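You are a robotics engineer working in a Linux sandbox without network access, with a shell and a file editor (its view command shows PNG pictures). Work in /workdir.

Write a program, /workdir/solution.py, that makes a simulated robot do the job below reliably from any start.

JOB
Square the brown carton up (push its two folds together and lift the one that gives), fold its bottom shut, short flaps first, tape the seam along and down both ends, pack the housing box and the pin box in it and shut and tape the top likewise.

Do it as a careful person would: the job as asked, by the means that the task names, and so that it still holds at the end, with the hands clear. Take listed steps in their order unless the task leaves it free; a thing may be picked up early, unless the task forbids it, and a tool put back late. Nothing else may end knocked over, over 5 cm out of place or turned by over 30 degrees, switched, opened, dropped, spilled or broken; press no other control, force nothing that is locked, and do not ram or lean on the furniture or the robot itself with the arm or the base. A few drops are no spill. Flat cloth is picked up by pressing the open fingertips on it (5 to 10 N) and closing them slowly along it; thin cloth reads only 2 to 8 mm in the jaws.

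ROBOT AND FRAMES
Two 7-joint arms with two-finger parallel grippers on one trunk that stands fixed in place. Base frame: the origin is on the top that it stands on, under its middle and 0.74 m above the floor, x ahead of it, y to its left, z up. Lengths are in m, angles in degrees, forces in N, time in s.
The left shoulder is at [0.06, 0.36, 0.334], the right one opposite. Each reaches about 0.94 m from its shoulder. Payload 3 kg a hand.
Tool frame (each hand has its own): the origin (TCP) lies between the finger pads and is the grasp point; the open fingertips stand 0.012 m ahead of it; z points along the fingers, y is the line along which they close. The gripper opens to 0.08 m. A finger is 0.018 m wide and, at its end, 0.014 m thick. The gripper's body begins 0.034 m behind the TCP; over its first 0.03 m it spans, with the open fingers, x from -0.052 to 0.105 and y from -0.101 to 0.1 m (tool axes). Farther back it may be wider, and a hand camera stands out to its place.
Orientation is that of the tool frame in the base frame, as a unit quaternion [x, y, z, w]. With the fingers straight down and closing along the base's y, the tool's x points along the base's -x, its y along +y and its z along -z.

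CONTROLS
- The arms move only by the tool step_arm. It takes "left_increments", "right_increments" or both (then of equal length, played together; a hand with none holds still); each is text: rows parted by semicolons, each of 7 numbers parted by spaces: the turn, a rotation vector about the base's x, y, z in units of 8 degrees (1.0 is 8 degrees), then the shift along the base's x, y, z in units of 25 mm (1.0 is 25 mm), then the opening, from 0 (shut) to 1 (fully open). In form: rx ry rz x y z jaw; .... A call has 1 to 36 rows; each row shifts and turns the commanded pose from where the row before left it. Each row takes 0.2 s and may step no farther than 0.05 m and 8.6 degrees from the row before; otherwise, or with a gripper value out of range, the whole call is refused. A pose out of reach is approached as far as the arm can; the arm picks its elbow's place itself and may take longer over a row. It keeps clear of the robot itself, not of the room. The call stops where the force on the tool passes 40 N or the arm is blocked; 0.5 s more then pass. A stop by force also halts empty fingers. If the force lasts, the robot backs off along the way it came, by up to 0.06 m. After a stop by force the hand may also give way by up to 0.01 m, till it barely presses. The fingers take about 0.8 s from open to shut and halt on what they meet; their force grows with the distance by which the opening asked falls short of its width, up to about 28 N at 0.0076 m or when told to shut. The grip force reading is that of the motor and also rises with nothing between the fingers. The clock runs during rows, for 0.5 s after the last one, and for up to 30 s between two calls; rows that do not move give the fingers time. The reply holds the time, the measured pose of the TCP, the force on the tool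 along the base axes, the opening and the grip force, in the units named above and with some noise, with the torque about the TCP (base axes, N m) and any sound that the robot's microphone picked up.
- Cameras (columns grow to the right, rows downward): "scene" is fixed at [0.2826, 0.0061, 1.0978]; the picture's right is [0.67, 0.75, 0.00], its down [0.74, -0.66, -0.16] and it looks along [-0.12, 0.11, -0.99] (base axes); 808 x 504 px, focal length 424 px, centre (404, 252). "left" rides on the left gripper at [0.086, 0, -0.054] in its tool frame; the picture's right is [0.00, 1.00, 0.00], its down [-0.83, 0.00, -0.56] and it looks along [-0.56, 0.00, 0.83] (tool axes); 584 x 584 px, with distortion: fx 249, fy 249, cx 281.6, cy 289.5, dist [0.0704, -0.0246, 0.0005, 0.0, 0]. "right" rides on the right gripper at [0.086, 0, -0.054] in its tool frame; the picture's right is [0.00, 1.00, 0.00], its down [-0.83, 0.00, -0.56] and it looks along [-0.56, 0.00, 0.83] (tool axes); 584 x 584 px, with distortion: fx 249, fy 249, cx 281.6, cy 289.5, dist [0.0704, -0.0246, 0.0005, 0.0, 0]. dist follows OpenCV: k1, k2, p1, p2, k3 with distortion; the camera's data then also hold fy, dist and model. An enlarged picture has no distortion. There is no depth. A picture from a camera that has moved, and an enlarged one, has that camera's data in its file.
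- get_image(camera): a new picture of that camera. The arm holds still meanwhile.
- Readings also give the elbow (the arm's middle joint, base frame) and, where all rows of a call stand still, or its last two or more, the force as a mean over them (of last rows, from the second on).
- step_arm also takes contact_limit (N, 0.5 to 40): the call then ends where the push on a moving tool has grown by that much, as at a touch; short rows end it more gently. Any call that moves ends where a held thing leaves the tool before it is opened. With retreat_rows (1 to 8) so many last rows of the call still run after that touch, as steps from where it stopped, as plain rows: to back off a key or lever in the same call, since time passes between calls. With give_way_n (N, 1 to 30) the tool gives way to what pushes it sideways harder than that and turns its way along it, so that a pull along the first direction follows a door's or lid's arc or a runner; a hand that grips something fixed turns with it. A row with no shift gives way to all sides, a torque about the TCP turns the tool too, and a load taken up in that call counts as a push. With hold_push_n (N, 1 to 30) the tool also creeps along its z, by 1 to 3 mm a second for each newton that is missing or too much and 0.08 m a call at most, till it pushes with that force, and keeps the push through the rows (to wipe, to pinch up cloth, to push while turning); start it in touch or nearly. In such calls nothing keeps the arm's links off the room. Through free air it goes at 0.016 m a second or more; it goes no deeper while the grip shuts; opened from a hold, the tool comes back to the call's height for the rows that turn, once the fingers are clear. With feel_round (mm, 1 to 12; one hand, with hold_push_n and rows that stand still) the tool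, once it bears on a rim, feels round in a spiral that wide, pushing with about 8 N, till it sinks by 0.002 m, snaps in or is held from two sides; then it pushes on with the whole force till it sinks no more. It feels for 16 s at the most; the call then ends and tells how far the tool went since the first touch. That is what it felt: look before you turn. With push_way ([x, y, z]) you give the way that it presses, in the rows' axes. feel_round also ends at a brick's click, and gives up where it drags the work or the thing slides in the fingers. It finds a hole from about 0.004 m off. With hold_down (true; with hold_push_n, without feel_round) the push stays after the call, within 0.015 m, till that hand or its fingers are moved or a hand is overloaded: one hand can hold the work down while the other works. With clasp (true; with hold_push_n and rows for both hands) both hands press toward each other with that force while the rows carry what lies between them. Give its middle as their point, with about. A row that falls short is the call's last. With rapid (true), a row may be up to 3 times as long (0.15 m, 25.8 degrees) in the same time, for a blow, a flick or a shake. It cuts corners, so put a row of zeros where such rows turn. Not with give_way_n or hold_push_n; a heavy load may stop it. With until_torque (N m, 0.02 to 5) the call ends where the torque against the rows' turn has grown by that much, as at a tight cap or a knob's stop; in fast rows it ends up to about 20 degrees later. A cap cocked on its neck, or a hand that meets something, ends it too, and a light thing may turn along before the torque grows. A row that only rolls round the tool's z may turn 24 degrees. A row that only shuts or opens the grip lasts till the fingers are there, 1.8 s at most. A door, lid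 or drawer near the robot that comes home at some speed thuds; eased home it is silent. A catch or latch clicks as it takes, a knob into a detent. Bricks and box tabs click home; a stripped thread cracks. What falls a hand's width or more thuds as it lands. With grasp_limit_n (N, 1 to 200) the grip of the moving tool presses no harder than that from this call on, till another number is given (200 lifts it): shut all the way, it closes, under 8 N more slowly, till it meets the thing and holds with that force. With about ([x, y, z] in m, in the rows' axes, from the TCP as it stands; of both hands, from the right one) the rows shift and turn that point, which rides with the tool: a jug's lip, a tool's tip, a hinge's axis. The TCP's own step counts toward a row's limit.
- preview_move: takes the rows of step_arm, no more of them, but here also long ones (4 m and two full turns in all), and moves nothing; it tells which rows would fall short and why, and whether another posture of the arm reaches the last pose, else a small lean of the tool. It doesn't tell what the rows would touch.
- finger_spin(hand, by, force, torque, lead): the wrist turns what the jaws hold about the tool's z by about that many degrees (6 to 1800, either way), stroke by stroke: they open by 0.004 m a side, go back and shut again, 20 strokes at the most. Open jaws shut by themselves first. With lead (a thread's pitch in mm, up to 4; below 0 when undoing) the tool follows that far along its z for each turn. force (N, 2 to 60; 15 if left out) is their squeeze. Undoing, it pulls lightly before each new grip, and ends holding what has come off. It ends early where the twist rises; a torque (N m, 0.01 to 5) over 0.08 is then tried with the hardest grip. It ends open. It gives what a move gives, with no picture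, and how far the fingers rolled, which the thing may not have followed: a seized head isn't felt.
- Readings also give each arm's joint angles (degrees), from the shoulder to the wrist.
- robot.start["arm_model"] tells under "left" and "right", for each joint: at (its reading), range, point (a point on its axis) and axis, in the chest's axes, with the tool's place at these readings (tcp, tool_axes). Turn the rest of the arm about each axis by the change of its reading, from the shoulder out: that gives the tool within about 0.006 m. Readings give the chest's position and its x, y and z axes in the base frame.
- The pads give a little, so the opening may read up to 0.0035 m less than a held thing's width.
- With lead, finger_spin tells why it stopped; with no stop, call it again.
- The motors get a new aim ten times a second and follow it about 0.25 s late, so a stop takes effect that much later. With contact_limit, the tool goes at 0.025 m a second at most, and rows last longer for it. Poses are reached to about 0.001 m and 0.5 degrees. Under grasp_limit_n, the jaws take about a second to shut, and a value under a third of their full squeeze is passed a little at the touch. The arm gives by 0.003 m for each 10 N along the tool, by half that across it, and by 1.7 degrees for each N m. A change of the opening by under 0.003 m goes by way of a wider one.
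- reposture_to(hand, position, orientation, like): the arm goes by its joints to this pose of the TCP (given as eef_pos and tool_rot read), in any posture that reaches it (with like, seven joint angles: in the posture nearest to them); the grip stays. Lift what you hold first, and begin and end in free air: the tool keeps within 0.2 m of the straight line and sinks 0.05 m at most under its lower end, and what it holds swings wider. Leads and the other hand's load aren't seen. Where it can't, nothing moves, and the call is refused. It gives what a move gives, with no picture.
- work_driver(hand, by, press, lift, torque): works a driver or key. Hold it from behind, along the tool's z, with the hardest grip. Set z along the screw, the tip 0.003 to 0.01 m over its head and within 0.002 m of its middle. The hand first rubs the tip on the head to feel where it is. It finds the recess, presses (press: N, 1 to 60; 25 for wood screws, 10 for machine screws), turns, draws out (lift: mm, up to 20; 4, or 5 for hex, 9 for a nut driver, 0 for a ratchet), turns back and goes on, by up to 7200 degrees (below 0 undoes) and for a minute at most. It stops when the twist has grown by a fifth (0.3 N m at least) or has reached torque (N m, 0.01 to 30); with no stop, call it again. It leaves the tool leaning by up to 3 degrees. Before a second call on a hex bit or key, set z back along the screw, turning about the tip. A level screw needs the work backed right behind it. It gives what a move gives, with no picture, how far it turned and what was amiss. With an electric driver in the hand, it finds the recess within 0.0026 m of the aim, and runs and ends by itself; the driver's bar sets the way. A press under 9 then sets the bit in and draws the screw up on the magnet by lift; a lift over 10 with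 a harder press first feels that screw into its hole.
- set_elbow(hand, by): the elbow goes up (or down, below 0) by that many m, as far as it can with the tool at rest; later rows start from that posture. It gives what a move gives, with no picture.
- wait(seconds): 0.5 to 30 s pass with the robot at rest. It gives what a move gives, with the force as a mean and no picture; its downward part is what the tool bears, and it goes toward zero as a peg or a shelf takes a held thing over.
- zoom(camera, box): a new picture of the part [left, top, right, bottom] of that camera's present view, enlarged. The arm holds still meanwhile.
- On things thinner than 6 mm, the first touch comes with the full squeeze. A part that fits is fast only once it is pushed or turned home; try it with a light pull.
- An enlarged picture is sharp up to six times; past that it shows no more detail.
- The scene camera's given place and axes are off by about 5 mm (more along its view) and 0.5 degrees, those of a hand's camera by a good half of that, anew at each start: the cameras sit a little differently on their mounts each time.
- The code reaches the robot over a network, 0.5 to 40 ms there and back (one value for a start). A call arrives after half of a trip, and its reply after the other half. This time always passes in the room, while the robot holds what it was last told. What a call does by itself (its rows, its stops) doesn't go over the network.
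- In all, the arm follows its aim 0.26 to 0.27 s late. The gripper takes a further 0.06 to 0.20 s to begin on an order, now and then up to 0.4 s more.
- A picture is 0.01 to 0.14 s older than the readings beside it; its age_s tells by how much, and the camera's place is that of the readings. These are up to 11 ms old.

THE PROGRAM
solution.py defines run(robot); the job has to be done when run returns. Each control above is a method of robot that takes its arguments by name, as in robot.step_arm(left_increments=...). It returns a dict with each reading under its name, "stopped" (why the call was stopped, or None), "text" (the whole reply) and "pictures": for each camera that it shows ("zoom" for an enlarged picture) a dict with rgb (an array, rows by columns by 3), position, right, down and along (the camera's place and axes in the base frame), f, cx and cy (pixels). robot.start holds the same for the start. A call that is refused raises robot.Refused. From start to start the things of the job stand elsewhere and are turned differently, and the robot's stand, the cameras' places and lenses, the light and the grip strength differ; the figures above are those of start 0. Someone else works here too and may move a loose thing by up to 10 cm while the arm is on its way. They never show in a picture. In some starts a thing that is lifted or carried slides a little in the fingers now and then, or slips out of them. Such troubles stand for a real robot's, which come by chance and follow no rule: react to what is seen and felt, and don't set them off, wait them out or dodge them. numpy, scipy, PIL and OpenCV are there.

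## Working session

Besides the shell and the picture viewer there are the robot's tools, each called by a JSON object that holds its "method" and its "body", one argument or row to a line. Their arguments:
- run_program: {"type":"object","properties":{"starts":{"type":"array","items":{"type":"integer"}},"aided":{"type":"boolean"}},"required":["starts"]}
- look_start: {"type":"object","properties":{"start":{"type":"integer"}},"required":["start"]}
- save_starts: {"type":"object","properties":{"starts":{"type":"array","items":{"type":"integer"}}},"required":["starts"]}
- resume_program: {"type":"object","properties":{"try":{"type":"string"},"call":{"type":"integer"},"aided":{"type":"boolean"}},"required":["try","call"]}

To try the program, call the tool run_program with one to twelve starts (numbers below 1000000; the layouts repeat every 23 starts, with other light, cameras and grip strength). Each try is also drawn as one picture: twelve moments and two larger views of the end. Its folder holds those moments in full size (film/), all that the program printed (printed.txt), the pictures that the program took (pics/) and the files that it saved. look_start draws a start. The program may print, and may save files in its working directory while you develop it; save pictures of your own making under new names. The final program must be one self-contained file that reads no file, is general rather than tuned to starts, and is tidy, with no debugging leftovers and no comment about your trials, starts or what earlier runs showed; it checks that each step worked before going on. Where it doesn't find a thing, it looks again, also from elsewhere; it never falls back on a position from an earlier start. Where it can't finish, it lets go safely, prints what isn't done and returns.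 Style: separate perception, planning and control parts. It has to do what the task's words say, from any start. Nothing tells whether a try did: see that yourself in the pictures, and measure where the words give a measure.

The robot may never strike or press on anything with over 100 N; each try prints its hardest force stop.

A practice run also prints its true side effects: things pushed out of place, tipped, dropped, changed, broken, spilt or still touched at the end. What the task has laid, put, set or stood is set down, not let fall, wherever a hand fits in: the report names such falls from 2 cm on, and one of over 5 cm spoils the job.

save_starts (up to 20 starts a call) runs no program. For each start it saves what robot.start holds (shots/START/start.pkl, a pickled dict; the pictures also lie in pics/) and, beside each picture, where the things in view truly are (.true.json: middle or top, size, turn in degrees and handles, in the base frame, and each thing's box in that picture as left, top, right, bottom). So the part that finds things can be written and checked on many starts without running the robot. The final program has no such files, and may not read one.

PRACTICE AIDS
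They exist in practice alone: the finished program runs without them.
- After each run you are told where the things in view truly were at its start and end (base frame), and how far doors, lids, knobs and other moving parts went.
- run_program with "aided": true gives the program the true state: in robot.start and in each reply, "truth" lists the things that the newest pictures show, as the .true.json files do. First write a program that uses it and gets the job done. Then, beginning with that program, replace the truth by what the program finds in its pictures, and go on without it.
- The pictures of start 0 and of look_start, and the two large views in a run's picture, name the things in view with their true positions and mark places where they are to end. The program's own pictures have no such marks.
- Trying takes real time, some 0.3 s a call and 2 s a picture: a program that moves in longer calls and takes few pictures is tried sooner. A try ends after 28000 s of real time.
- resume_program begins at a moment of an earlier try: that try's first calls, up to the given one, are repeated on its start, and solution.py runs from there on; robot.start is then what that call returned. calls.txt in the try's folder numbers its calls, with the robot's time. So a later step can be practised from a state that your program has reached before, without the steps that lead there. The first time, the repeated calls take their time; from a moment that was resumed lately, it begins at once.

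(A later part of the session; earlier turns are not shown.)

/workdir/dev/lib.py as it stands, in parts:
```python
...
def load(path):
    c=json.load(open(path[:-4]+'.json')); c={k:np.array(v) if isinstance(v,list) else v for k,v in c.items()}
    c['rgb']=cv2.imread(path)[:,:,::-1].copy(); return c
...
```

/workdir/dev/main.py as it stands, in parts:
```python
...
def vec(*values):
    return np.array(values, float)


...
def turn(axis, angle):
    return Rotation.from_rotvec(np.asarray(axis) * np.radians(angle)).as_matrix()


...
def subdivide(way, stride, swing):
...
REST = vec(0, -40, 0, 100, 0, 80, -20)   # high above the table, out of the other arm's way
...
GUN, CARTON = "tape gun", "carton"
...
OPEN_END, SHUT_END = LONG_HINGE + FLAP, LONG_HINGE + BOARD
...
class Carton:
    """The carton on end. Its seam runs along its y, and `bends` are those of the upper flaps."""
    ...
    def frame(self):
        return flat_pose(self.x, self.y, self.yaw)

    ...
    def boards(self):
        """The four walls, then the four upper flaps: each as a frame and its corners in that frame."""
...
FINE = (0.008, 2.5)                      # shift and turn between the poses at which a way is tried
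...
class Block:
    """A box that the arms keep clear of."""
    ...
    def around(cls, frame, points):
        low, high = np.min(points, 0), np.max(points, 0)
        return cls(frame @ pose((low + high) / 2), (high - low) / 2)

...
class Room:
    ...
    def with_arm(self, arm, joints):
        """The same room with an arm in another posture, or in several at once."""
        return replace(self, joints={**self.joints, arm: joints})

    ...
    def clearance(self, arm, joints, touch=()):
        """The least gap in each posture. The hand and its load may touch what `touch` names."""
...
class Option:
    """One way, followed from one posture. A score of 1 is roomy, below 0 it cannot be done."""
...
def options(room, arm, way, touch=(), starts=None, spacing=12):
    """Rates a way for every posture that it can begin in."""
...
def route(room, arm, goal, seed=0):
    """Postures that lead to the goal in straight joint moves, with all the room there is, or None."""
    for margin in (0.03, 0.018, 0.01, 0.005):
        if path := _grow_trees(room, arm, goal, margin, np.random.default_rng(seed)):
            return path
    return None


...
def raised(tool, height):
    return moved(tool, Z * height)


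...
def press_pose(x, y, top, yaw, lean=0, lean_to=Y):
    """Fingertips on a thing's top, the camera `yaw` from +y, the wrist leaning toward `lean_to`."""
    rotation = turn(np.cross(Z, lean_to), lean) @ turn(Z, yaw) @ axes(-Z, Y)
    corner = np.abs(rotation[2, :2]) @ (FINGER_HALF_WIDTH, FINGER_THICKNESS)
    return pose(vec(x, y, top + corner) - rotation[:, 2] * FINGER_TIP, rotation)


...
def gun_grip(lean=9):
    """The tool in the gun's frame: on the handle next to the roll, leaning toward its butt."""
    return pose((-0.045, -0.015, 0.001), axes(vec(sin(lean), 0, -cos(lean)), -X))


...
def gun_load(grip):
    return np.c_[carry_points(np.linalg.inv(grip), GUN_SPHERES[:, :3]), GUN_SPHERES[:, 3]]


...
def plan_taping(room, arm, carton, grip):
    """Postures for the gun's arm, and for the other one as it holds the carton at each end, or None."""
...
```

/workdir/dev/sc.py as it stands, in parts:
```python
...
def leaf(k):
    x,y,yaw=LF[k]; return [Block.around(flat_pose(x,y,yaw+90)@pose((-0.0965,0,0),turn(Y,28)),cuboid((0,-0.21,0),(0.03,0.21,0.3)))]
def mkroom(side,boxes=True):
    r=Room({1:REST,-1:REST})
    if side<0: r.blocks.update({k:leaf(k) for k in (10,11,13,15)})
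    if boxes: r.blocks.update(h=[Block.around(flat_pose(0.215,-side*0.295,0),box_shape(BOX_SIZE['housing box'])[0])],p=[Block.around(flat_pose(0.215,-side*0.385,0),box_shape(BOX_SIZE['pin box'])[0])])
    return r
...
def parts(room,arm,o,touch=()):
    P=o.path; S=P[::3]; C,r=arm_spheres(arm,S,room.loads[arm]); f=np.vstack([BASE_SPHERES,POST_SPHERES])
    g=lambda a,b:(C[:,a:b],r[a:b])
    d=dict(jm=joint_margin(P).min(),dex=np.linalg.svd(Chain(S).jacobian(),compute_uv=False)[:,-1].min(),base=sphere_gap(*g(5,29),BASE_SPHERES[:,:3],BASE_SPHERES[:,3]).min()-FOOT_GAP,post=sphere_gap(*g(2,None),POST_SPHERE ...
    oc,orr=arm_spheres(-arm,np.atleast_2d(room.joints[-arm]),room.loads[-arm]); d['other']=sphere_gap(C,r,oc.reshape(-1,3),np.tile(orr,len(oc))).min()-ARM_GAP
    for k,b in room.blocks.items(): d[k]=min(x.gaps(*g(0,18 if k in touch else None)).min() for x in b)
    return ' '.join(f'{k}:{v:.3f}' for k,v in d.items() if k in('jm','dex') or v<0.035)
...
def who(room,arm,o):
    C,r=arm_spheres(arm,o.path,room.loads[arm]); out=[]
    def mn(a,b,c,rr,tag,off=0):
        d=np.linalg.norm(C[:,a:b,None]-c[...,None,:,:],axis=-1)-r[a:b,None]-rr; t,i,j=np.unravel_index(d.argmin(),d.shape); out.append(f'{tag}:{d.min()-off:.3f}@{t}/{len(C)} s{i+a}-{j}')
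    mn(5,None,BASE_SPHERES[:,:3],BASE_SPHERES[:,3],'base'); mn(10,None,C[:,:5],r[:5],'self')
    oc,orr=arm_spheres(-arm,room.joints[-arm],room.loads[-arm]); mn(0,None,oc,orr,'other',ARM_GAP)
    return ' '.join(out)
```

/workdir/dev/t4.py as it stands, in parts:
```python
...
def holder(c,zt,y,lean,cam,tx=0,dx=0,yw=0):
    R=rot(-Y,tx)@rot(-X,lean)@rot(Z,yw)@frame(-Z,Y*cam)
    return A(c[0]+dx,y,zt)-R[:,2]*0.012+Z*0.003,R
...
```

View /workdir/runs/078_start1/film.png

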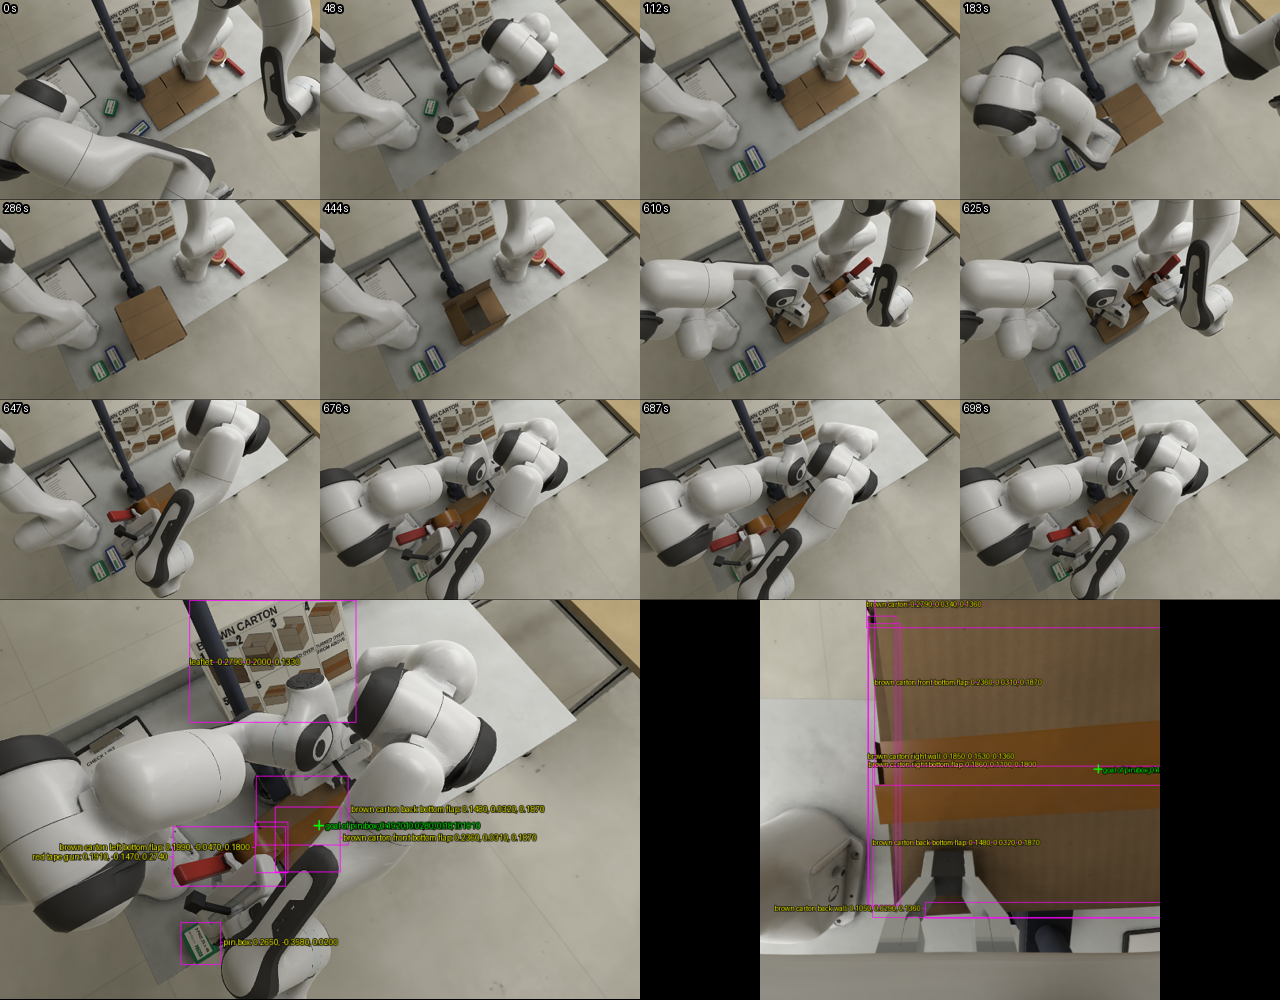

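```bash
cd /workdir; ls runs/078_start1/pics | grep png | tr '\n' ' '; ls runs/078_start1/film; cat dev/sheet.py; grep -n "^==" runs/077_start6/log.txt; grep -n "heard" runs/077_start6/log.txt | sed -E 's/ q\[[^]]*\]//g' | cut -c1-220
```

```text
307_right.png 309_right.png 320_right.png 328_left.png 344_scene.png 345_right.png 347_scene.png 348_right.png 350_scene.png 351_right.png 353_scene.png 354_right.png 356_scene.png 357_right.png 359_scene.png 360_right.png 362_scene.png 363_right.png 365_scene.png 366_right.png 370_scene.png 371_right.png 373_scene.png 374_right.png 376_scene.png 377_right.png 379_scene.png 380_right.png 389_scene.png 390_right.png 392_scene.png 393_right.png 395_scene.png 396_right.png 398_scene.png 399_right.png 401_scene.png 402_right.png 404_scene.png 405_right.png 407_scene.png 408_right.png 410_scene.png 411_right.png 413_scene.png 414_right.png 416_scene.png 417_right.png 419_scene.png 420_right.png 00_0s.png
01_48s.png
02_112s.png
03_183s.png
04_286s.png
05_444s.png
06_610s.png
07_625s.png
08_647s.png
09_676s.png
10_687s.png
11_698s.png
"""sheet.py run[_start] [first last|a,b,c] [-c cols] [-h height] [-n filter]: contact sheet -> view/a.png"""
import sys,glob,cv2,numpy as np,os
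a=sys.argv[1:]; cols=3; H=420
if '-c' in a: i=a.index('-c'); cols=int(a[i+1]); del a[i:i+2]
if '-h' in a: i=a.index('-h'); H=int(a[i+1]); del a[i:i+2]
pat=''
if '-n' in a: i=a.index('-n'); pat=a[i+1]; del a[i:i+2]
r,*s=a[0].split('_'); runs=sorted(glob.glob(f'/workdir/runs/{int(r):03d}_start{s[0] if s else "*"}'))
num=lambda f:int(os.path.basename(f).split('_')[0]); fs=[]
for run in runs:
    g=sorted(glob.glob(run+'/pics/*.png'))
    if len(a)>1 and ',' in a[1]: g=[f for f in g if num(f) in [int(x) for x in a[1].split(',') if x]]
    else: g=[f for f in g if (int(a[1]) if len(a)>1 else 1)<=num(f)<=(int(a[2]) if len(a)>2 else 9999)]
    fs+=[f for f in g if pat in os.path.basename(f)]
ims=[]
for f in fs:
    im=cv2.imread(f); im=cv2.resize(im,(int(im.shape[1]*H/im.shape[0]),H),interpolation=cv2.INTER_AREA)
    g=np.percentile(im,98); im=np.clip(im*(235/max(g,120)),0,255).astype(np.uint8)
    cv2.putText(im,f.split('/')[-3][9:]+':'+os.path.basename(f)[:-4],(4,16),0,0.5,(0,255,255),1); ims.append(im)
rows=[np.hstack(ims[i:i+cols]) for i in range(0,len(ims),cols)]; W=max(r.shape[1] for r in rows)
cv2.imwrite('/workdir/view/a.png',np.vstack([np.pad(r,((0,0),(0,W-r.shape[1]),(0,0))) for r in rows])); print(runs,len(fs))
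1:== 0 look the table over call 0 t 0
3:== 1 set the boxes aside call 20 t 34
31:== 2 square the carton up call 55 t 106
81:== 3 stand it bottom up call 141 t 291
91:== 4 fold the bottom's short flaps call 165 t 339
168:== 5 fold the bottom's long flaps call 270 t 551
194:== 6 tape the bottom call 318 t 650
335:== 7 turn the carton upright call 533 t 1153
353:== 8 pack the boxes call 569 t 1230
476:== 9 fold the top's short flaps call 730 t 1631
534:== 10 fold the top's long flaps call 812 t 1807
550:== 11 tape the top call 841 t 1869
623:== reached 12 call 964 t 2137
293:   [457] l p[0.2076, 0.294, 0.3209] F[0.9, 0.5, -4.5] o0.0223 r p[0.1829, -0.0544, 0.2031] F[0.4, -3.3, 17.6] o0.0596 {'hold_push_n': 7} heard: rip, rip
295:   [459] l p[0.2056, 0.262, 0.346] F[-0.9, 0.4, 1.7] o0.0223 r p[0.1829, -0.0543, 0.2031] F[1.0, -3.5, 18.1] o0.0595 {'hold_push_n': 8} heard: rip
296:   [460] l p[0.2041, 0.2209, 0.3521] F[0.2, 0.3, 6.2] o0.0223 r p[0.1831, -0.0543, 0.203] F[0.1, -2.2, 17.0] o0.0595 {'hold_push_n': 8} heard: rip
299:   [465] l p[0.1939, 0.0671, 0.3873] F[0.6, -0.6, 5.8] o0.0221 {'hold_push_n': 8} heard: rip, rip, rip, rip
300:   [466] l p[0.1826, -0.0937, 0.3804] F[0.4, 0.0, 1.3] o0.0218 {'hold_push_n': 8} heard: rip, rip, rip, rip
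301:   [467] l p[0.1763, -0.194, 0.3541] F[0.0, 0.2, -0.1] o0.0218 {'hold_push_n': 8} heard: rip, rip
313:   [491] l p[0.1744, -0.2276, 0.275] F[-0.1, -5.3, -2.6] o0.0218 r p[0.1406, 0.1131, 0.2032] F[-0.2, -1.0, 17.2] o0.0001 {'hold_push_n': 6} heard: rip, rip
315:   [493] l p[0.1764, -0.1942, 0.3008] F[0.4, -4.5, -1.6] o0.0218 r p[0.1406, 0.1128, 0.2031] F[0.4, -1.8, 17.4] o0.0001 {'hold_push_n': 6} heard: snap
587:   [892] l p[0.2083, 0.3091, 0.1659] F[-0.9, 1.0, -2.8] o0.022 r p[0.2063, -0.057, 0.1193] F[-0.4, -1.0, 17.6] o0.0592 {'contact_limit': 3} heard: rip stopped in row 7 (left hand): the force on the tool changed by as
589:   [894] l p[0.2079, 0.2908, 0.24] F[0.3, 0.9, -4.4] o0.022 r p[0.2063, -0.057, 0.1193] F[-0.5, -1.6, 17.0] o0.0592 {'hold_push_n': 7} heard: snap, rip, rip
591:   [896] l p[0.2087, 0.259, 0.2626] F[1.0, 0.2, 1.3] o0.022 r p[0.2063, -0.057, 0.1192] F[-0.4, -1.4, 18.1] o0.0592 {'hold_push_n': 8} heard: rip
592:   [897] l p[0.2087, 0.218, 0.2684] F[0.0, 0.7, 4.4] o0.022 r p[0.2063, -0.057, 0.1192] F[-0.4, -1.8, 17.3] o0.0592 {'hold_push_n': 8} heard: rip
595:   [903] l p[0.2088, 0.0634, 0.3029] F[-1.7, -0.2, 2.7] o0.0221 {'hold_push_n': 8} heard: rip, rip, rip, rip
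596:   [904] l p[0.2087, -0.0969, 0.296] F[-0.2, -0.7, 1.9] o0.0219 {'hold_push_n': 8} heard: rip, rip, rip, rip
597:   [905] l p[0.2089, -0.1977, 0.2698] F[0.5, -0.4, 0.6] o0.0219 {'hold_push_n': 8} heard: rip, rip
607:   [924] l p[0.2088, -0.2299, 0.1903] F[-0.5, -5.4, -3.2] o0.0219 r p[0.1534, 0.1082, 0.1194] F[2.5, -1.5, 18.7] o0.0 {'hold_push_n': 6} heard: rip, rip, snap, rip
609:   [926] l p[0.2086, -0.1958, 0.2163] F[-1.1, -4.2, -1.8] o0.0219 r p[0.1535, 0.1085, 0.1193] F[2.4, -1.0, 17.6] o0.0 {'hold_push_n': 6} heard: rip, snap
```

```bash
cd /workdir; awk '/^== 6/,/^== 7/' runs/077_start1/log.txt | grep -E "heard|fit_carton|While|taped" | sed -E 's/ q\[[^]]*\]//g; s/ o0\.[0-9]+//g; s/0\././g; s/, /,/g' | cut -c1-170; python3 dev/sheet.py 78_1 405,408,411,414,417,420 -c 3 -h 400
```

```text
   [263|pic23] fit_carton [.193,-.004,-3.125,-2.208,94.666,94.792,47.563,46.404] a.98 v1.00 | 
   [273|pic24] fit_carton [.192,.027,-1.272,-1.874,94.645,94.792,46.353,45.433] a.99 v1.00 | 
   [299] l p[.1993,.2945,.3224] F[-.3,-.4,-4.0] r p[.1873,-.052,.2032] F[.1,-2.4,17.4] {'hold_push_n': 7} heard: rip,rip
   [301] l p[.1986,.2624,.3464] F[.1,.2,.7] r p[.1873,-.0519,.2032] F[.2,-2.6,17.3] {'hold_push_n': 8} heard: rip
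   [302] l p[.198,.222,.3512] F[-.4,1.2,5.8] r p[.1873,-.0519,.2032] F[-.5,-4.0,16.2] {'hold_push_n': 8} heard: rip
   [307] l p[.195,.0664,.3849] F[.5,1.9,6.3] {'hold_push_n': 8} heard: rip,rip
   [308] l p[.1909,-.0946,.3795] F[.6,-1.0,1.0] {'hold_push_n': 8} heard: snap
While trying to tape the bottom: the tape was not cut.
   [356|pic26] fit_carton [.184,.031,-.999,-1.836,89.908,9.0,89.739,89.971] a.92 v1.00 | 
   [356|pic26] seam_taped False | 
   [358|pic27] fit_carton [.184,.031,-.946,-1.904,89.814,9.0,89.535,89.956] a.91 v1.00 | 
   [367|pic28] fit_carton [.19,.024,-.897,-1.868,89.733,9.0,89.279,89.979] a.91 v1.00 | 
   [396] l p[.1947,.292,.3214] F[-.3,-.3,-4.4] r p[.1859,-.0543,.2033] F[.2,-4.0,17.9] {'hold_push_n': 7} heard: rip,rip
   [398] l p[.1945,.2606,.3463] F[-.5,.3,2.3] r p[.1859,-.0542,.2033] F[-.3,-4.4,17.8] {'hold_push_n': 8} heard: rip
   [399] l p[.1935,.2194,.3513] F[.1,-.1,4.2] r p[.1859,-.0542,.2033] F[-.6,-3.9,17.7] {'hold_push_n': 8} heard: rip
   [406] l p[.1892,.0651,.3841] F[1.3,1.3,8.0] {'hold_push_n': 8} heard: rip,rip,rip,rip
   [407] l p[.1859,-.0957,.3782] F[-.4,-.9,-.5] {'hold_push_n': 8} heard: rip,rip,rip
   [408] l p[.1836,-.1967,.3518] F[.6,1.3,1.5] {'hold_push_n': 8} heard: rip,rip,rip
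   [425] l p[.1834,-.1894,.297] F[-.7,-5.7,-1.2] r p[.1343,.1116,.2032] F[.5,-1.5,16.9] {'hold_push_n': 6} heard: snap
   [449|pic30] fit_carton [.192,.03,2.185,-1.919,89.907,89.962,89.67,9.025] a.91 v1.00 | 
   [449|pic30] seam_taped True | 
   [456|pic31] end_taped True | 
   [464|pic32] end_taped False | 
While trying to tape the bottom: the tape does not lie along the seam and down both ends.
   [473|pic33] fit_carton [.193,.03,2.171,-1.958,89.846,89.923,89.429,9.139] a.90 v1.00 | 
   [473|pic33] seam_taped True | 
   [480|pic34] end_taped True | 
   [488|pic35] end_taped False | 
   [494|pic36] fit_carton [.192,.03,2.131,-1.961,89.793,89.887,89.177,9.252] a.91 v1.00 | 
   [503|pic37] fit_carton [.191,.024,.52,-1.814,89.717,89.887,88.963,9.364] a.89 v1.00 | 
   [532] l p[.1892,.2934,.3216] F[-.3,-.1,-3.5] r p[.1886,-.0547,.2033] F[1.3,-3.8,17.9] {'hold_push_n': 7} heard: rip,rip
   [534] l p[.19,.262,.3458] F[.5,.3,3.2] r p[.1886,-.0546,.2033] F[1.2,-2.4,17.7] {'hold_push_n': 8} heard: rip
   [535] l p[.1899,.2212,.3512] F[.5,.8,6.2] r p[.1886,-.0546,.2033] F[.6,-3.6,17.9] {'hold_push_n': 8} heard: rip
   [543] l p[.19,.0664,.3845] F[.6,1.5,6.5] {'hold_push_n': 8} heard: rip,rip,rip,rip
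   [544] l p[.1903,-.0941,.3791] F[-.2,.7,-.1] {'hold_push_n': 8} heard: rip,rip,rip
   [545] l p[.1897,-.1949,.3529] F[.1,-.8,1.4] {'hold_push_n': 8} heard: rip,rip,rip
While trying to tape the bottom: the right arm found no way.
   [563] l p[.288,-.2071,.4931] F[-.2,.0,-5.3]  heard: snap
   [581|pic39] fit_carton [.191,.025,.338,-1.86,89.934,9.0,89.749,9.058] a.89 v1.00 | 
   [581|pic39] seam_taped True | 
   [588|pic40] end_taped True | 
   [596|pic41] end_taped False | 
   [602|pic42] fit_carton [.191,.025,.373,-1.87,89.866,9.0,89.449,9.122] a.88 v1.00 | 
   [612|pic43] fit_carton [.19,.024,.187,-1.773,89.824,9.0,89.19,9.167] a.88 v1.00 | 
   [641] l p[.1907,.292,.3217] F[.9,-.8,-4.1] r p[.1883,-.0549,.2031] F[.5,-3.0,17.6] {'hold_push_n': 7} heard: rip,rip
   [643] l p[.1909,.2606,.346] F[.3,-.3,1.7] r p[.1882,-.0549,.2031] F[1.3,-2.4,18.6] {'hold_push_n': 8} heard: rip
   [644] l p[.1915,.2195,.3511] F[-.1,1.0,3.9] r p[.1882,-.0549,.2031] F[.9,-2.5,17.1] {'hold_push_n': 8} heard: rip
   [651] l p[.1917,.0645,.384] F[.6,1.9,9.6] {'hold_push_n': 8} heard: rip,rip,rip,rip
   [652] l p[.191,-.0962,.3788] F[-.3,-.4,.1] {'hold_push_n': 8} heard: rip,rip,rip
   [653] l p[.1917,-.1971,.3523] F[-.1,-.3,-.6] {'hold_push_n': 8} heard: rip,rip,rip
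   [679] l p[.1902,-.2248,.2714] F[.0,-4.8,-4.9] r p[.1338,.1112,.2029] F[.8,-.3,17.2] {'hold_push_n': 6} heard: rip
   [681] l p[.1907,-.1895,.2983] F[.2,-4.3,-1.5] r p[.1338,.1113,.2029] F[1.6,.7,16.6] {'hold_push_n': 6} heard: snap
   [710|pic45] fit_carton [.194,.029,2.929,-1.895,89.944,89.967,89.636,9.112] a.91 v1.00 | 
   [710|pic45] seam_taped True | 
   [717|pic46] end_taped True | 
   [725|pic47] end_taped True | 
['/workdir/runs/078_start1'] 6
```

View /workdir/view/a.png

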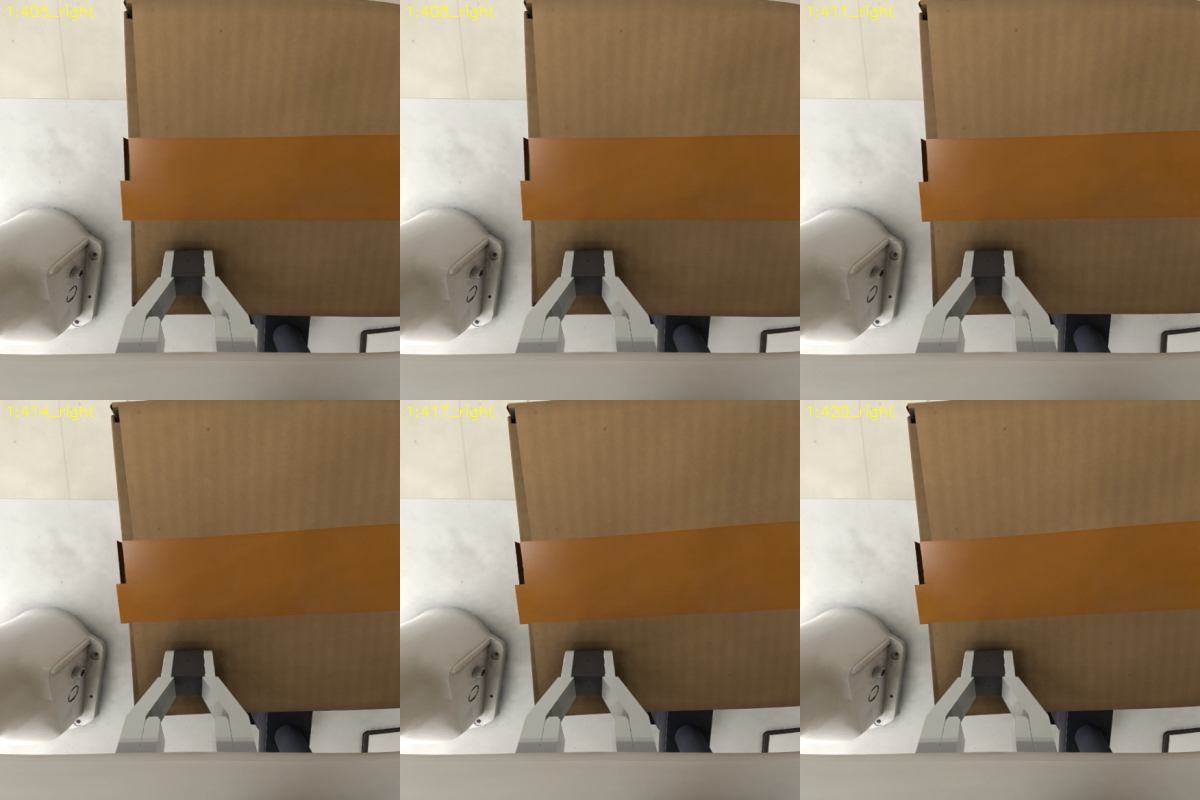

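```bash
cd /workdir; for r in 077_start1 077_start6 070_start0 073_start0; do echo $r; grep -hE "hold_push_n': 6\}" runs/$r/log.txt runs/$r/printed.txt 2>/dev/null | grep " l p" | grep " r p" | sed -E 's/ q\[[^]]*\]//g; s/ o0\.[0-9]+//g; s/0\././g; s/, /,/g; s/.hold_push_n.: //' | cut -c1-170; done; cat dev/sc.py
```

```text
077_start1
   [326] l p[.1874,-.2287,.3255] F[-.1,-.9,-3.3] r p[.1379,.1142,.2032] F[.7,-1.9,16.3] {6}
   [327] l p[.1873,-.2233,.2689] F[-.7,-4.9,-3.0] r p[.1382,.1152,.203] F[.6,1.5,18.4] {6}
   [328] l p[.1875,-.2223,.2682] F[-.6,-3.8,-3.7] r p[.1382,.1152,.203] F[.3,2.2,18.7] {6}
   [329] l p[.1885,-.1911,.2956] F[.0,-2.5,-1.8] r p[.1382,.1152,.203] F[.8,1.3,18.2] {6}
   [422] l p[.1831,-.2304,.3268] F[-.1,-.7,-3.9] r p[.1349,.1107,.2033] F[1.5,-2.6,18.6] {6}
   [423] l p[.1827,-.2247,.2696] F[-.8,-4.2,-3.0] r p[.1346,.1111,.2032] F[1.3,-.9,15.5] {6}
   [424] l p[.1827,-.2231,.2692] F[.1,-4.8,-3.0] r p[.1343,.1113,.2032] F[.2,.5,18.5] {6}
   [425] l p[.1834,-.1894,.297] F[-.7,-5.7,-1.2] r p[.1343,.1116,.2032] F[.5,-1.5,16.9] {6} heard: snap
   [678] l p[.1912,-.2294,.3284] F[-.1,-1.6,-3.5] r p[.1337,.1107,.2032] F[1.2,-2.2,18.6] {6}
   [679] l p[.1902,-.2248,.2714] F[.0,-4.8,-4.9] r p[.1338,.1112,.2029] F[.8,-.3,17.2] {6} heard: rip
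   [680] l p[.1906,-.2227,.2716] F[.1,-3.7,-3.8] r p[.1338,.1113,.2029] F[1.2,.9,17.2] {6}
   [681] l p[.1907,-.1895,.2983] F[.2,-4.3,-1.5] r p[.1338,.1113,.2029] F[1.6,.7,16.6] {6} heard: snap
077_start6
   [490] l p[.174,-.2306,.3305] F[.5,-2.8,-4.2] r p[.1405,.113,.2033] F[.6,-.6,18.4] {6}
   [491] l p[.1744,-.2276,.275] F[-.1,-5.3,-2.6] r p[.1406,.1131,.2032] F[-.2,-1.0,17.2] {6} heard: rip,rip
   [492] l p[.1746,-.227,.2749] F[.7,-5.5,-3.9] r p[.1406,.1131,.2032] F[.4,-1.1,17.1] {6}
   [493] l p[.1764,-.1942,.3008] F[.4,-4.5,-1.6] r p[.1406,.1128,.2031] F[.4,-1.8,17.4] {6} heard: snap
   [923] l p[.209,-.2321,.2461] F[.2,-2.6,-3.1] r p[.1534,.108,.1193] F[.9,-3.0,18.4] {6}
   [924] l p[.2088,-.2299,.1903] F[-.5,-5.4,-3.2] r p[.1534,.1082,.1194] F[2.5,-1.5,18.7] {6} heard: rip,rip,snap,rip
   [925] l p[.2089,-.2294,.1898] F[-.7,-5.2,-4.0] r p[.1535,.1085,.1193] F[1.7,-1.7,18.4] {6}
   [926] l p[.2086,-.1958,.2163] F[-1.1,-4.2,-1.8] r p[.1535,.1085,.1193] F[2.4,-1.0,17.6] {6} heard: rip,snap
070_start0
073_start0
from main import *
import time,sys
np.set_printoptions(precision=4,suppress=True,linewidth=200)
LF={2:(0.529,-0.25,-90),3:(0.559,-0.073,-87),4:(0.537,-0.137,-85),5:(0.523,-0.193,-91),10:(0.498,-0.187,-78),11:(0.471,-0.053,-87),12:(0.566,-0.134,-90),13:(0.453,-0.284,-93),15:(0.49,-0.091,-76)}
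def leaf(k):
    x,y,yaw=LF[k]; return [Block.around(flat_pose(x,y,yaw+90)@pose((-0.0965,0,0),turn(Y,28)),cuboid((0,-0.21,0),(0.03,0.21,0.3)))]
def mkroom(side,boxes=True):
    r=Room({1:REST,-1:REST})
    if side<0: r.blocks.update({k:leaf(k) for k in (10,11,13,15)})
    if boxes: r.blocks.update(h=[Block.around(flat_pose(0.215,-side*0.295,0),box_shape(BOX_SIZE['housing box'])[0])],p=[Block.around(flat_pose(0.215,-side*0.385,0),box_shape(BOX_SIZE['pin box'])[0])])
    return r
def say(o): return 'none' if not o else f"{o[0].score:.2f} n{sum(x.score>0.5 for x in o)} {o[0].path[0].round().astype(int).tolist()}->{o[0].path[-1].round().astype(int).tolist()}"
def parts(room,arm,o,touch=()):
    P=o.path; S=P[::3]; C,r=arm_spheres(arm,S,room.loads[arm]); f=np.vstack([BASE_SPHERES,POST_SPHERES])
    g=lambda a,b:(C[:,a:b],r[a:b])
    d=dict(jm=joint_margin(P).min(),dex=np.linalg.svd(Chain(S).jacobian(),compute_uv=False)[:,-1].min(),base=sphere_gap(*g(5,29),BASE_SPHERES[:,:3],BASE_SPHERES[:,3]).min()-FOOT_GAP,post=sphere_gap(*g(2,None),POST_SPHERES[:,:3],POST_SPHERES[:,3]).min(),self=sphere_gap(*g(10,None),*g(0,5)).min(),fold=sphere_gap(*g(18,None),*g(7,12)).min(),tab=(C[:,:18,2]-r[:18]).min(),htab=(C[:,18:26,2]-r[18:26]).min())
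    oc,orr=arm_spheres(-arm,np.atleast_2d(room.joints[-arm]),room.loads[-arm]); d['other']=sphere_gap(C,r,oc.reshape(-1,3),np.tile(orr,len(oc))).min()-ARM_GAP
    for k,b in room.blocks.items(): d[k]=min(x.gaps(*g(0,18 if k in touch else None)).min() for x in b)
    return ' '.join(f'{k}:{v:.3f}' for k,v in d.items() if k in('jm','dex') or v<0.035)
def best(room,arm,way,touch=(),**kw):
    o=options(room,arm,way,touch,**kw); return say(o)+(' '+parts(room,arm,o[0],touch) if o else '')

import json
def layout(s):
    T={}
    for c in('scene','left','right'):
        for x in json.load(open(f'/workdir/shots/{s}/pics/000_{c}.true.json'))['things']: T[x['name']]=x
    return T
def fr(t): return flat_pose(*t['centre'][:2],t['yaw'])

def who(room,arm,o):
    C,r=arm_spheres(arm,o.path,room.loads[arm]); out=[]
    def mn(a,b,c,rr,tag,off=0):
        d=np.linalg.norm(C[:,a:b,None]-c[...,None,:,:],axis=-1)-r[a:b,None]-rr; t,i,j=np.unravel_index(d.argmin(),d.shape); out.append(f'{tag}:{d.min()-off:.3f}@{t}/{len(C)} s{i+a}-{j}')
    mn(5,None,BASE_SPHERES[:,:3],BASE_SPHERES[:,3],'base'); mn(10,None,C[:,:5],r[:5],'self')
    oc,orr=arm_spheres(-arm,room.joints[-arm],room.loads[-arm]); mn(0,None,oc,orr,'other',ARM_GAP)
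    return ' '.join(out)
```

```bash
cd /workdir; grep -E "fit_carton|find_gun" runs/078_start1/log.txt | cut -c1-700; grep -n "mount" src/*.py; ls runs/077_start6/pics | head -3; cat runs/077_start6/pics/000_left.json | head -50 | tr -d ' \n'; ls runs/*/fit_*.pkl | wc -l
```

```text
   [263|pic1] fit_carton [0.192, -0.004, -3.138, -2.209, 94.661, 94.79, 47.468, 46.482] a1.00 v1.00 | :[0.277, -0.01, 0.137],86.0 fB:47 fT:0 inside:[0.19, -0.004, 0.181],86.0 kB:46 kT:2 kW:92 lB:95 lT:0 lW:88 rB:94 rW:88
   [273|pic2] fit_carton [0.192, 0.027, 0.201, -2.355, 94.653, 94.79, 46.75, 45.826] a0.96 v1.00 | :[0.276, 0.022, 0.137],90.0 fB:47 fT:0 inside:[0.189, 0.022, 0.181],90.0 kB:46 kT:1 kW:92 lB:95 lT:0 lW:88 rB:94
   [281|pic3] find_gun [0.085, 0.536, 190.605] a0.95 v0.91 | redtapegun:[0.086, 0.536, 0.029],-170.0
src/c_see.py:25:    def __init__(self, picture, blockers, mount=np.eye(4)):
src/c_see.py:28:        self.frame = pose(picture["position"], np.column_stack([picture[k] for k in ("right", "down", "along")])) @ mount
000_left.json
000_left.png
000_right.json
{"position":[0.4856,0.3377,0.371],"right":[-0.0005,1.0,0.0008],"down":[0.8276,0.0,0.5614],"along":[0.5614,0.0009,-0.8276],"f":249.0,"cx":281.6,"cy":289.5,"fy":249.0,"dist":[0.0704,-0.0246,0.0005,0.0,0],"model":"radial","age_s":0.115}161
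```

```bash
cd /workdir; awk '/^== 6/,/^== 7/' runs/077_start1/log.txt | awk '/\[545\]/,/\[563\]/' | cut -c1-330; echo; awk '/^== 6/,/^== 7/' runs/077_start1/log.txt | awk '/\[653\]/,/\[676\]/' | cut -c1-330; grep -c REFUSED runs/077*/log.txt
```

```text
   [545] l p[0.1897, -0.1949, 0.3529] F[0.1, -0.8, 1.4] o0.022 q[41, 33, 20, 90, 55, 112, 99] {'hold_push_n': 8} heard: rip, rip, rip
   [558] REFUSED reposture_to it found no way there; nothing moved right [-49, -39, 23, 132, 82, 125, -112] [-50, -25, 42, 136, 67, 114, -103] jm:37.676 dex:0.148 other:-0.060 base:0.277@0/10 s5-3 self:0.213@9/10 s22-0 other:-0.061@7/10 s28-12
   [559] r p[0.4091, -0.215, 0.5494] F[-0.4, 0.9, 0.0] o0.0598 q[-50, -36, 28, 133, 78, 123, -110]  right hand out of reach, approached as far as the arm can: row 3 (row 3: the arm would meet the other arm; short by 0.012 m and 2.0 degrees)
While trying to tape the bottom: the right arm found no way.
   [560] l p[0.1903, -0.2076, 0.3636] F[1.1, 0.1, -4.3] o0.022 q[17, 46, 56, 89, 38, 100, 110] 
   [563] l p[0.288, -0.2071, 0.4931] F[-0.2, 0.0, -5.3] o0.022 q[50, 43, -3, 55, 75, 135, 119]  heard: snap

   [653] l p[0.1917, -0.1971, 0.3523] F[-0.1, -0.3, -0.6] o0.0219 q[44, 34, 16, 88, 56, 114, 99] {'hold_push_n': 8} heard: rip, rip, rip
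   [658] REFUSED reposture_to it found no way there; nothing moved right [1, 22, 53, 90, 58, 18, -91] [-9, 33, 80, 94, 7, 5, -71] jm:37.507 dex:0.067 other:-0.041 base:0.268@9/10 s6-3 self:0.296@9/10 s10-4 other:-0.041@9/10 s12-7
   [659] r p[0.5898, 0.2023, 0.5493] F[0.7, 0.2, 0.3] o0.0597 q[4, 21, 51, 90, 54, 17, -90] 
   [672] r p[0.1349, 0.1093, 0.2358] F[0.7, -0.4, 0.2] o0.0 q[-11, 19, 102, 138, -53, 60, -56] 
   [673] r p[0.1341, 0.1092, 0.2121] F[0.2, -0.3, -0.6] o0.0 q[-5, 16, 94, 138, -53, 56, -55] {'contact_limit': 30}
   [674] r p[0.134, 0.1094, 0.2033] F[0.3, -7.2, 19.4] o0.0 q[-1, 15, 89, 139, -53, 54, -55] {'hold_push_n': 18, 'hold_down': True}
   [675] l p[0.1912, -0.1974, 0.3509] F[0.0, 0.1, 4.3] o0.0219 q[44, 34, 16, 88, 56, 114, 99] r p[0.134, 0.1094, 0.2033] F[0.4, -7.5, 18.9] o0.0 q[-1, 15, 89, 139, -53, 54, -55] {'hold_push_n': 8}
   [676] l p[0.1913, -0.2219, 0.3437] F[-0.7, 0.5, -4.1] o0.0219 q[46, 38, 16, 82, 56, 114, 102] r p[0.1338, 0.1102, 0.2032] F[0.2, -3.0, 18.7] o0.0 q[-1, 15, 89, 139, -53, 54, -55] {'hold_push_n': 8}
runs/077_start1/log.txt:5
runs/077_start15/log.txt:1
runs/077_start4/log.txt:0
runs/077_start6/log.txt:6
```

```bash
cd /workdir/dev; cat > t1.py <<'E'
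from sc import *
import pickle
k,n,job=pickle.load(open('/workdir/runs/077_start1/state_6.pkl','rb'))
room=job.room; c=replace(job.carton,x=0.191,y=0.024,yaw=0.5).shut
room.blocks[CARTON]=[Block.around(*b) for b in c.boards()]; room.blocks.pop(GUN); room.loads[1]=gun_load(gun_grip())
p=plan_taping(room,1,c,gun_grip())
print(p.score,p.gun.score,p.holder.score,p.backstop.score); print(p.gun.path[::12].round()); print(p.backstop.path[[0,-1]].round())
room.joints={1:vec(41,33,20,90,55,112,99),-1:REST.copy()}
g=p.backstop.path[0]
print(room.clearance(-1,np.array([REST,g])), who(room,-1,Option(0,0,g[None])))
for s in range(4):
    t=time.time(); r=route(room,-1,g,s); P=[REST]+r
    print(time.time()-t,[ (q.round().astype(int).tolist()) for q in r],[room.clearance(-1,np.linspace(a,b,30)).min().round(3) for a,b in zip(P,P[1:])])
E
python3 t1.py
```

```text
0.7816847658519601 0.7783974430232016 1.475373578077025 0.739716205050728
[[ 18.  -3. -18. 154.   7. 112. -39.]
 [ 19. -13. -15. 152.  12. 122. -28.]
 [ 21. -17.  -9. 149.  21. 127.  -9.]
 [ 24. -15.  -2. 145.  31. 127.   7.]
 [ 27. -11.   4. 138.  40. 125.  25.]
 [ 30.  -4.   9. 130.  47. 123.  42.]
 [ 33.   5.  12. 120.  51. 119.  59.]
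 [ 37.  15.  15. 109.  54. 117.  75.]
 [ 42.  27.  16.  96.  55. 115.  92.]
 [ 46.  38.  16.  82.  57. 115. 104.]
 [ 47.  44.  15.  79.  55. 112. 102.]
 [ 44.  36.  16.  91.  54. 110.  84.]]
[[-14.  18. 104. 138. -51.  59.  32.]
 [ -5.  12.  93. 139. -49.  52.  32.]]
[0.0502 0.0278] base:0.144@0/1 s25-8 self:0.162@0/1 s10-0 other:0.039@0/1 s0-30
3.617218494415283 [[-29, 2, 71, 89, -14, 65, -13], [-29, 42, 159, 51, -65, 30, 11], [-9, 42, 126, 124, -60, 60, 18], [-14, 23, 104, 136, -52, 57, 29], [-14, 18, 104, 138, -51, 59, 32]] [np.float64(0.03), np.float64(0.03), np.float64(0.024), np.float64(0.02), np.float64(0.028)]
3.9139461517333984 [[-22, -30, 57, 63, -56, 57, -23], [-43, 33, 139, 95, -72, 39, 81], [-49, 66, 159, 151, -66, 27, 52], [-49, 54, 138, 152, -42, 39, 62], [-14, 18, 104, 138, -51, 59, 32]] [np.float64(0.034), np.float64(0.026), np.float64(0.025), np.float64(0.019), np.float64(0.026)]
8.79947018623352 [[5, -7, 40, 72, -12, 46, 44], [0, 8, 104, 82, -25, 51, 40], [8, 23, 109, 95, -27, 64, 57], [-14, 18, 104, 138, -51, 59, 32]] [np.float64(0.05), np.float64(0.028), np.float64(0.014), np.float64(0.01)]
5.836043834686279 [[-22, 39, 75, 61, 91, 153, -15], [-18, 51, 145, 100, -11, 123, 69], [-14, 18, 104, 138, -51, 59, 32]] [np.float64(0.029), np.float64(0.026), np.float64(0.011)]
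```

```bash
cd /workdir/dev; cat > t1.py <<'E'
from sc import *
import pickle,itertools
def case(side,mid,x,boxes):
    room=mkroom(side,False)
    if side<0: room.blocks={15:leaf(15)}
    c=Carton(x,0.024*side,side-2,mid).shut
    room.blocks[CARTON]=[Block.around(*b) for b in c.boards()]; room.loads[side]=gun_load(gun_grip())
    p=plan_taping(room,side,c,gun_grip()); legs=p.legs
    counts=np.cumsum([len(subdivide(leg,*FINE))-1 for leg in legs.values()]); locked=counts[3]
    print('side',side,'mid',mid,'x',x,'gun %.2f hold %.2f'%(p.gun.score,p.holder.score),p.holder.path[-1].round().astype(int).tolist())
    R=[]
    for y,yaw,lean in itertools.product((-0.07,-0.035,0,0.035,0.07),(60,90,120),(0,12,24)):
        pr=c.frame@press_pose(-0.062,y,c.top,yaw,lean,turn(Z,yaw)@Y)
        O=[o for o in options(room,-side,[raised(pr,0.03),pr],(CARTON,)) if o.score>0]
        if not O: continue
        g=room.with_arm(side,p.gun.path[locked::4]).clearance(-side,np.array([o.path[-1] for o in O]),(CARTON,))/0.03
        s=np.minimum(g,[o.score for o in O]); i=s.argmax(); R.append((round(s[i],2),round(g[i],2),y,yaw,lean,O[i].path[-1].round().astype(int).tolist(),O[i]))
    for r in sorted(R,key=lambda r:-r[0])[:5]: print('  ',*r[:-1],parts(room.with_arm(side,p.gun.path[locked::4]),-side,r[-1],(CARTON,)))
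for a in ((1,OPEN_END,0.19),(1,SHUT_END,0.205),(-1,OPEN_END,0.205),(-1,SHUT_END,0.18)): case(*a,0)
E
python3 t1.py | cut -c1-200
```

```text
side 1 mid 0.1365 x 0.19 gun 0.59 hold 1.48 [-21, 59, 103, 145, -57, 101, 9]
   -0.45 -0.45 -0.07 90 24 [-147, 55, -110, 167, 38, 46, 64] jm:6.551 dex:0.130 post:0.004 other:-0.015
   -0.46 -0.46 -0.035 90 24 [35, -37, 61, 163, 13, 38, 81] jm:10.639 dex:0.113 post:0.001 other:-0.015
   -0.49 -0.49 0 90 24 [79, -14, 9, 156, -33, 43, 114] jm:4.668 dex:0.131 post:0.011 other:-0.016
   -0.53 -0.53 0.035 90 24 [81, -8, 7, 149, -35, 44, 115] jm:3.896 dex:0.133 post:0.013 other:-0.016
   -0.55 -0.55 0.07 90 24 [83, -3, 5, 143, -35, 45, 115] jm:3.765 dex:0.135 post:0.002 other:-0.016
side 1 mid 0.05450000000000001 x 0.205 gun 0.90 hold 1.48 [-17, 71, 90, 146, -73, 104, 13]
   -0.53 -0.53 0.035 90 24 [-23, -14, 109, 151, -26, 25, 111] jm:3.211 dex:0.020 post:0.006 other:-0.016
   -0.97 -0.97 -0.035 120 24 [76, -6, -3, 164, -77, 17, 119] jm:0.460 dex:0.054 post:0.011 other:-0.032
   -0.97 -0.97 0 60 24 [5, 22, 78, 146, -54, 57, -202] jm:3.500 dex:0.065 post:0.005 other:-0.031
   -1.02 -1.02 0.035 60 24 [14, 27, 71, 139, -56, 61, -202] jm:3.500 dex:0.079 post:0.006 other:-0.031
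   -1.03 -1.03 0.07 60 24 [21, 31, 66, 132, -57, 64, -202] jm:3.500 dex:0.100 post:0.021 other:-0.031
side -1 mid 0.1365 x 0.205 gun 0.94 hold 0.90 [-3, -10, 88, 152, 61, 0, -41]
   -0.45 -0.45 -0.07 90 24 [-55, 5, 141, 144, -41, 44, 114] jm:4.796 dex:0.117 post:0.021 other:-0.015
   -0.46 -0.46 -0.035 90 24 [118, -11, -32, 150, -44, 45, 117] jm:2.472 dex:0.127 post:0.035 other:-0.015
   -0.49 -0.49 0 90 24 [-76, 16, 160, 157, -44, 44, 116] jm:3.058 dex:0.132 post:0.022 other:-0.016
   -0.53 -0.53 0.035 90 24 [-149, 40, -116, 165, 20, 35, 70] jm:8.915 dex:0.117 post:0.003 other:-0.016
   -0.55 -0.55 0.07 90 24 [-148, 55, -111, 169, 40, 43, 55] jm:4.643 dex:0.124 post:0.010 other:-0.016
side -1 mid 0.05450000000000001 x 0.18 gun 0.65 hold 0.28 [-140, -22, -130, 150, 59, -29, -47]
   -0.55 -0.55 0.07 90 24 [22, -40, 91, 170, 46, 25, 63] jm:3.902 dex:0.088 post:0.003 other:-0.016
   -0.92 -0.92 -0.07 90 12 [-144, -11, -133, 145, -41, 32, 115] jm:4.102 dex:0.069 post:0.011 other:-0.033
   -0.93 -0.93 -0.035 90 12 [16, 8, 65, 151, -42, 29, 115] jm:3.548 dex:0.036 post:0.004 other:-0.034
   -1.12 -1.12 0.07 90 12 [-155, 26, -106, 171, 36, 22, 60] jm:3.383 dex:0.076 post:0.007 other:-0.034
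   -1.42 -1.42 -0.07 90 0 [120, 9, -35, 146, 12, 27, 72] jm:27.691 dex:0.081 post:0.004 other:-0.050
```

```bash
cd /workdir/dev; cat > t1.py <<'E'
from sc import *
import pickle,itertools
def case(side,mid,x,boxes):
    room=mkroom(side,False)
    if side<0: room.blocks={15:leaf(15)}
    c=Carton(x,0.024*side,side-2,mid).shut
    room.blocks[CARTON]=[Block.around(*b) for b in c.boards()]; room.loads[side]=gun_load(gun_grip())
    p=plan_taping(room,side,c,gun_grip()); legs=p.legs
    counts=np.cumsum([len(subdivide(leg,*FINE))-1 for leg in legs.values()]); at=counts[4]
    print('side',side,'mid',mid,'x',x,'gun %.2f hold %.2f back %.2f'%(p.gun.score,p.holder.score,p.backstop.score),p.holder.path[-1].round().astype(int).tolist())
    R=[]; r2=room.with_arm(side,p.gun.path[at])
    for px,y,yaw,(lean,to) in itertools.product((0,-0.04),(0.05,0.085),(0,90,180,270),((0,Y),(20,Y),(20,-Y),(20,-X),(20,X))):
        if lean and abs((turn(Z,yaw)@X)@to)>0.5: continue
        pr=c.frame@press_pose(px,y if yaw in(0,180) else y-0.02,c.top,yaw,lean,to)
        O=[o for o in options(r2,-side,[raised(pr,0.22),pr],(CARTON,)) if o.score>0]
        if not O: continue
        g=room.with_arm(side,p.gun.path[at::4]).clearance(-side,np.array([o.path[-1] for o in O]),(CARTON,))/0.03
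        s=np.minimum(g,[o.score for o in O]); i=s.argmax(); R.append((round(s[i],2),round(g[i],2),px,y,yaw,lean,to,O[i].path[0].round().astype(int).tolist(),O[i].path[-1].round().astype(int).tolist(),O[i]))
    for r in sorted(R,key=lambda r:-r[0])[:5]:
        t=time.time(); ro=route(r2,-side,r[-1].path[0]); print('  ',*r[:-1],parts(r2,-side,r[-1],(CARTON,)),'route',ro and len(ro),'%.1f'%(time.time()-t))
for a in ((1,OPEN_END,0.19),(1,SHUT_END,0.205),(-1,OPEN_END,0.205),(-1,SHUT_END,0.18)): case(*a,0)
E
python3 t1.py | cut -c1-220
```

```text
side 1 mid 0.1365 x 0.19 gun 0.59 hold 1.48 back 0.52 [-21, 59, 103, 145, -57, 101, 9]
   0.0 0.29 -0.04 0.085 180 20 [-0. -1. -0.] [15, -45, 50, 134, 47, 65, -44] [2, -26, 82, 148, 65, 29, -58] jm:25.640 dex:0.094 post:0.015 other:-0.003 route 3 0.2
side 1 mid 0.05450000000000001 x 0.205 gun 0.90 hold 1.48 back 1.30 [-17, 71, 90, 146, -73, 104, 13]
   0.58 0.8 -0.04 0.085 270 20 [-1. -0. -0.] [-25, 37, 119, 133, -52, 80, -62] [7, 30, 73, 141, -70, 53, -46] jm:32.710 dex:0.088 other:0.016 route 4 0.9
   0.23 0.26 -0.04 0.085 180 20 [-0. -1. -0.] [71, -21, 5, 146, 10, 36, -20] [71, 10, 12, 150, 43, 0, -49] jm:20.883 dex:0.027 post:0.028 other:0.007 route 3 0.2
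   0.07 0.16 -0.04 0.085 90 20 [-1. -0. -0.] [78, -16, 6, 136, -21, 60, 95] [75, 9, 5, 144, -42, 31, 118] jm:1.108 dex:0.099 other:0.016 route 3 0.2
side -1 mid 0.1365 x 0.205 gun 0.94 hold 0.90 back 1.48 [-3, -10, 88, 152, 61, 0, -41]
   1.06 1.08 -0.04 0.05 0 0 [0. 1. 0.] [-33, 69, 134, 137, -43, 101, 24] [-37, 72, 105, 157, -69, 79, 28] jm:16.908 dex:0.156 route 2 0.1
   0.96 0.96 -0.04 0.085 0 20 [-0. -1. -0.] [25, -41, 37, 132, 10, 98, -41] [22, -27, 53, 155, 15, 62, -34] jm:19.063 dex:0.117 other:0.030 route 1 0.0
   0.95 1.37 0 0.05 0 0 [0. 1. 0.] [124, -52, -42, 137, -31, 87, 4] [127, -40, -66, 157, -48, 53, 8] jm:16.668 dex:0.130 other:0.028 route 1 0.0
   0.82 1.26 0 0.085 0 0 [0. 1. 0.] [-1, -63, 42, 140, 36, 94, -68] [1, -58, 69, 161, 60, 67, -73] jm:13.156 dex:0.144 route 1 0.0
   0.75 0.75 0 0.085 0 20 [-0. -1. -0.] [17, -39, 40, 131, 10, 96, -46] [12, -26, 57, 153, 13, 61, -38] jm:21.406 dex:0.110 other:0.024 route 1 0.0
side -1 mid 0.05450000000000001 x 0.18 gun 0.65 hold 0.28 back 1.48 [-140, -22, -130, 150, 59, -29, -47]
   0.75 0.75 0 0.05 0 0 [0. 1. 0.] [-51, 56, 131, 148, -39, 79, 12] [-35, 35, 92, 159, -62, 40, 19] jm:14.605 dex:0.096 other:0.028 route 2 0.1
   0.75 0.75 0 0.085 0 20 [-0. -1. -0.] [123, -40, -44, 141, -26, 92, 3] [141, -9, -72, 156, -22, 48, -5] jm:18.029 dex:0.060 other:0.024 route 1 0.0
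   0.55 1.37 0 0.085 0 0 [0. 1. 0.] [15, -59, 44, 152, 37, 80, -60] [1, -33, 81, 165, 61, 38, -67] jm:8.854 dex:0.090 route 1 0.0
   0.42 0.83 0 0.05 0 20 [0. 1. 0.] [7, -72, 47, 158, 63, 81, -72] [-1, -60, 90, 166, 105, 59, -90] jm:6.717 dex:0.116 post:0.027 route 1 0.0
   0.42 0.42 -0.04 0.085 270 20 [-1. -0. -0.] [-59, 50, 151, 155, -43, 79, -70] [-57, 14, 131, 166, -64, 33, -50] jm:7.225 dex:0.102 post:0.023 other:0.023 route 2 0.1
```

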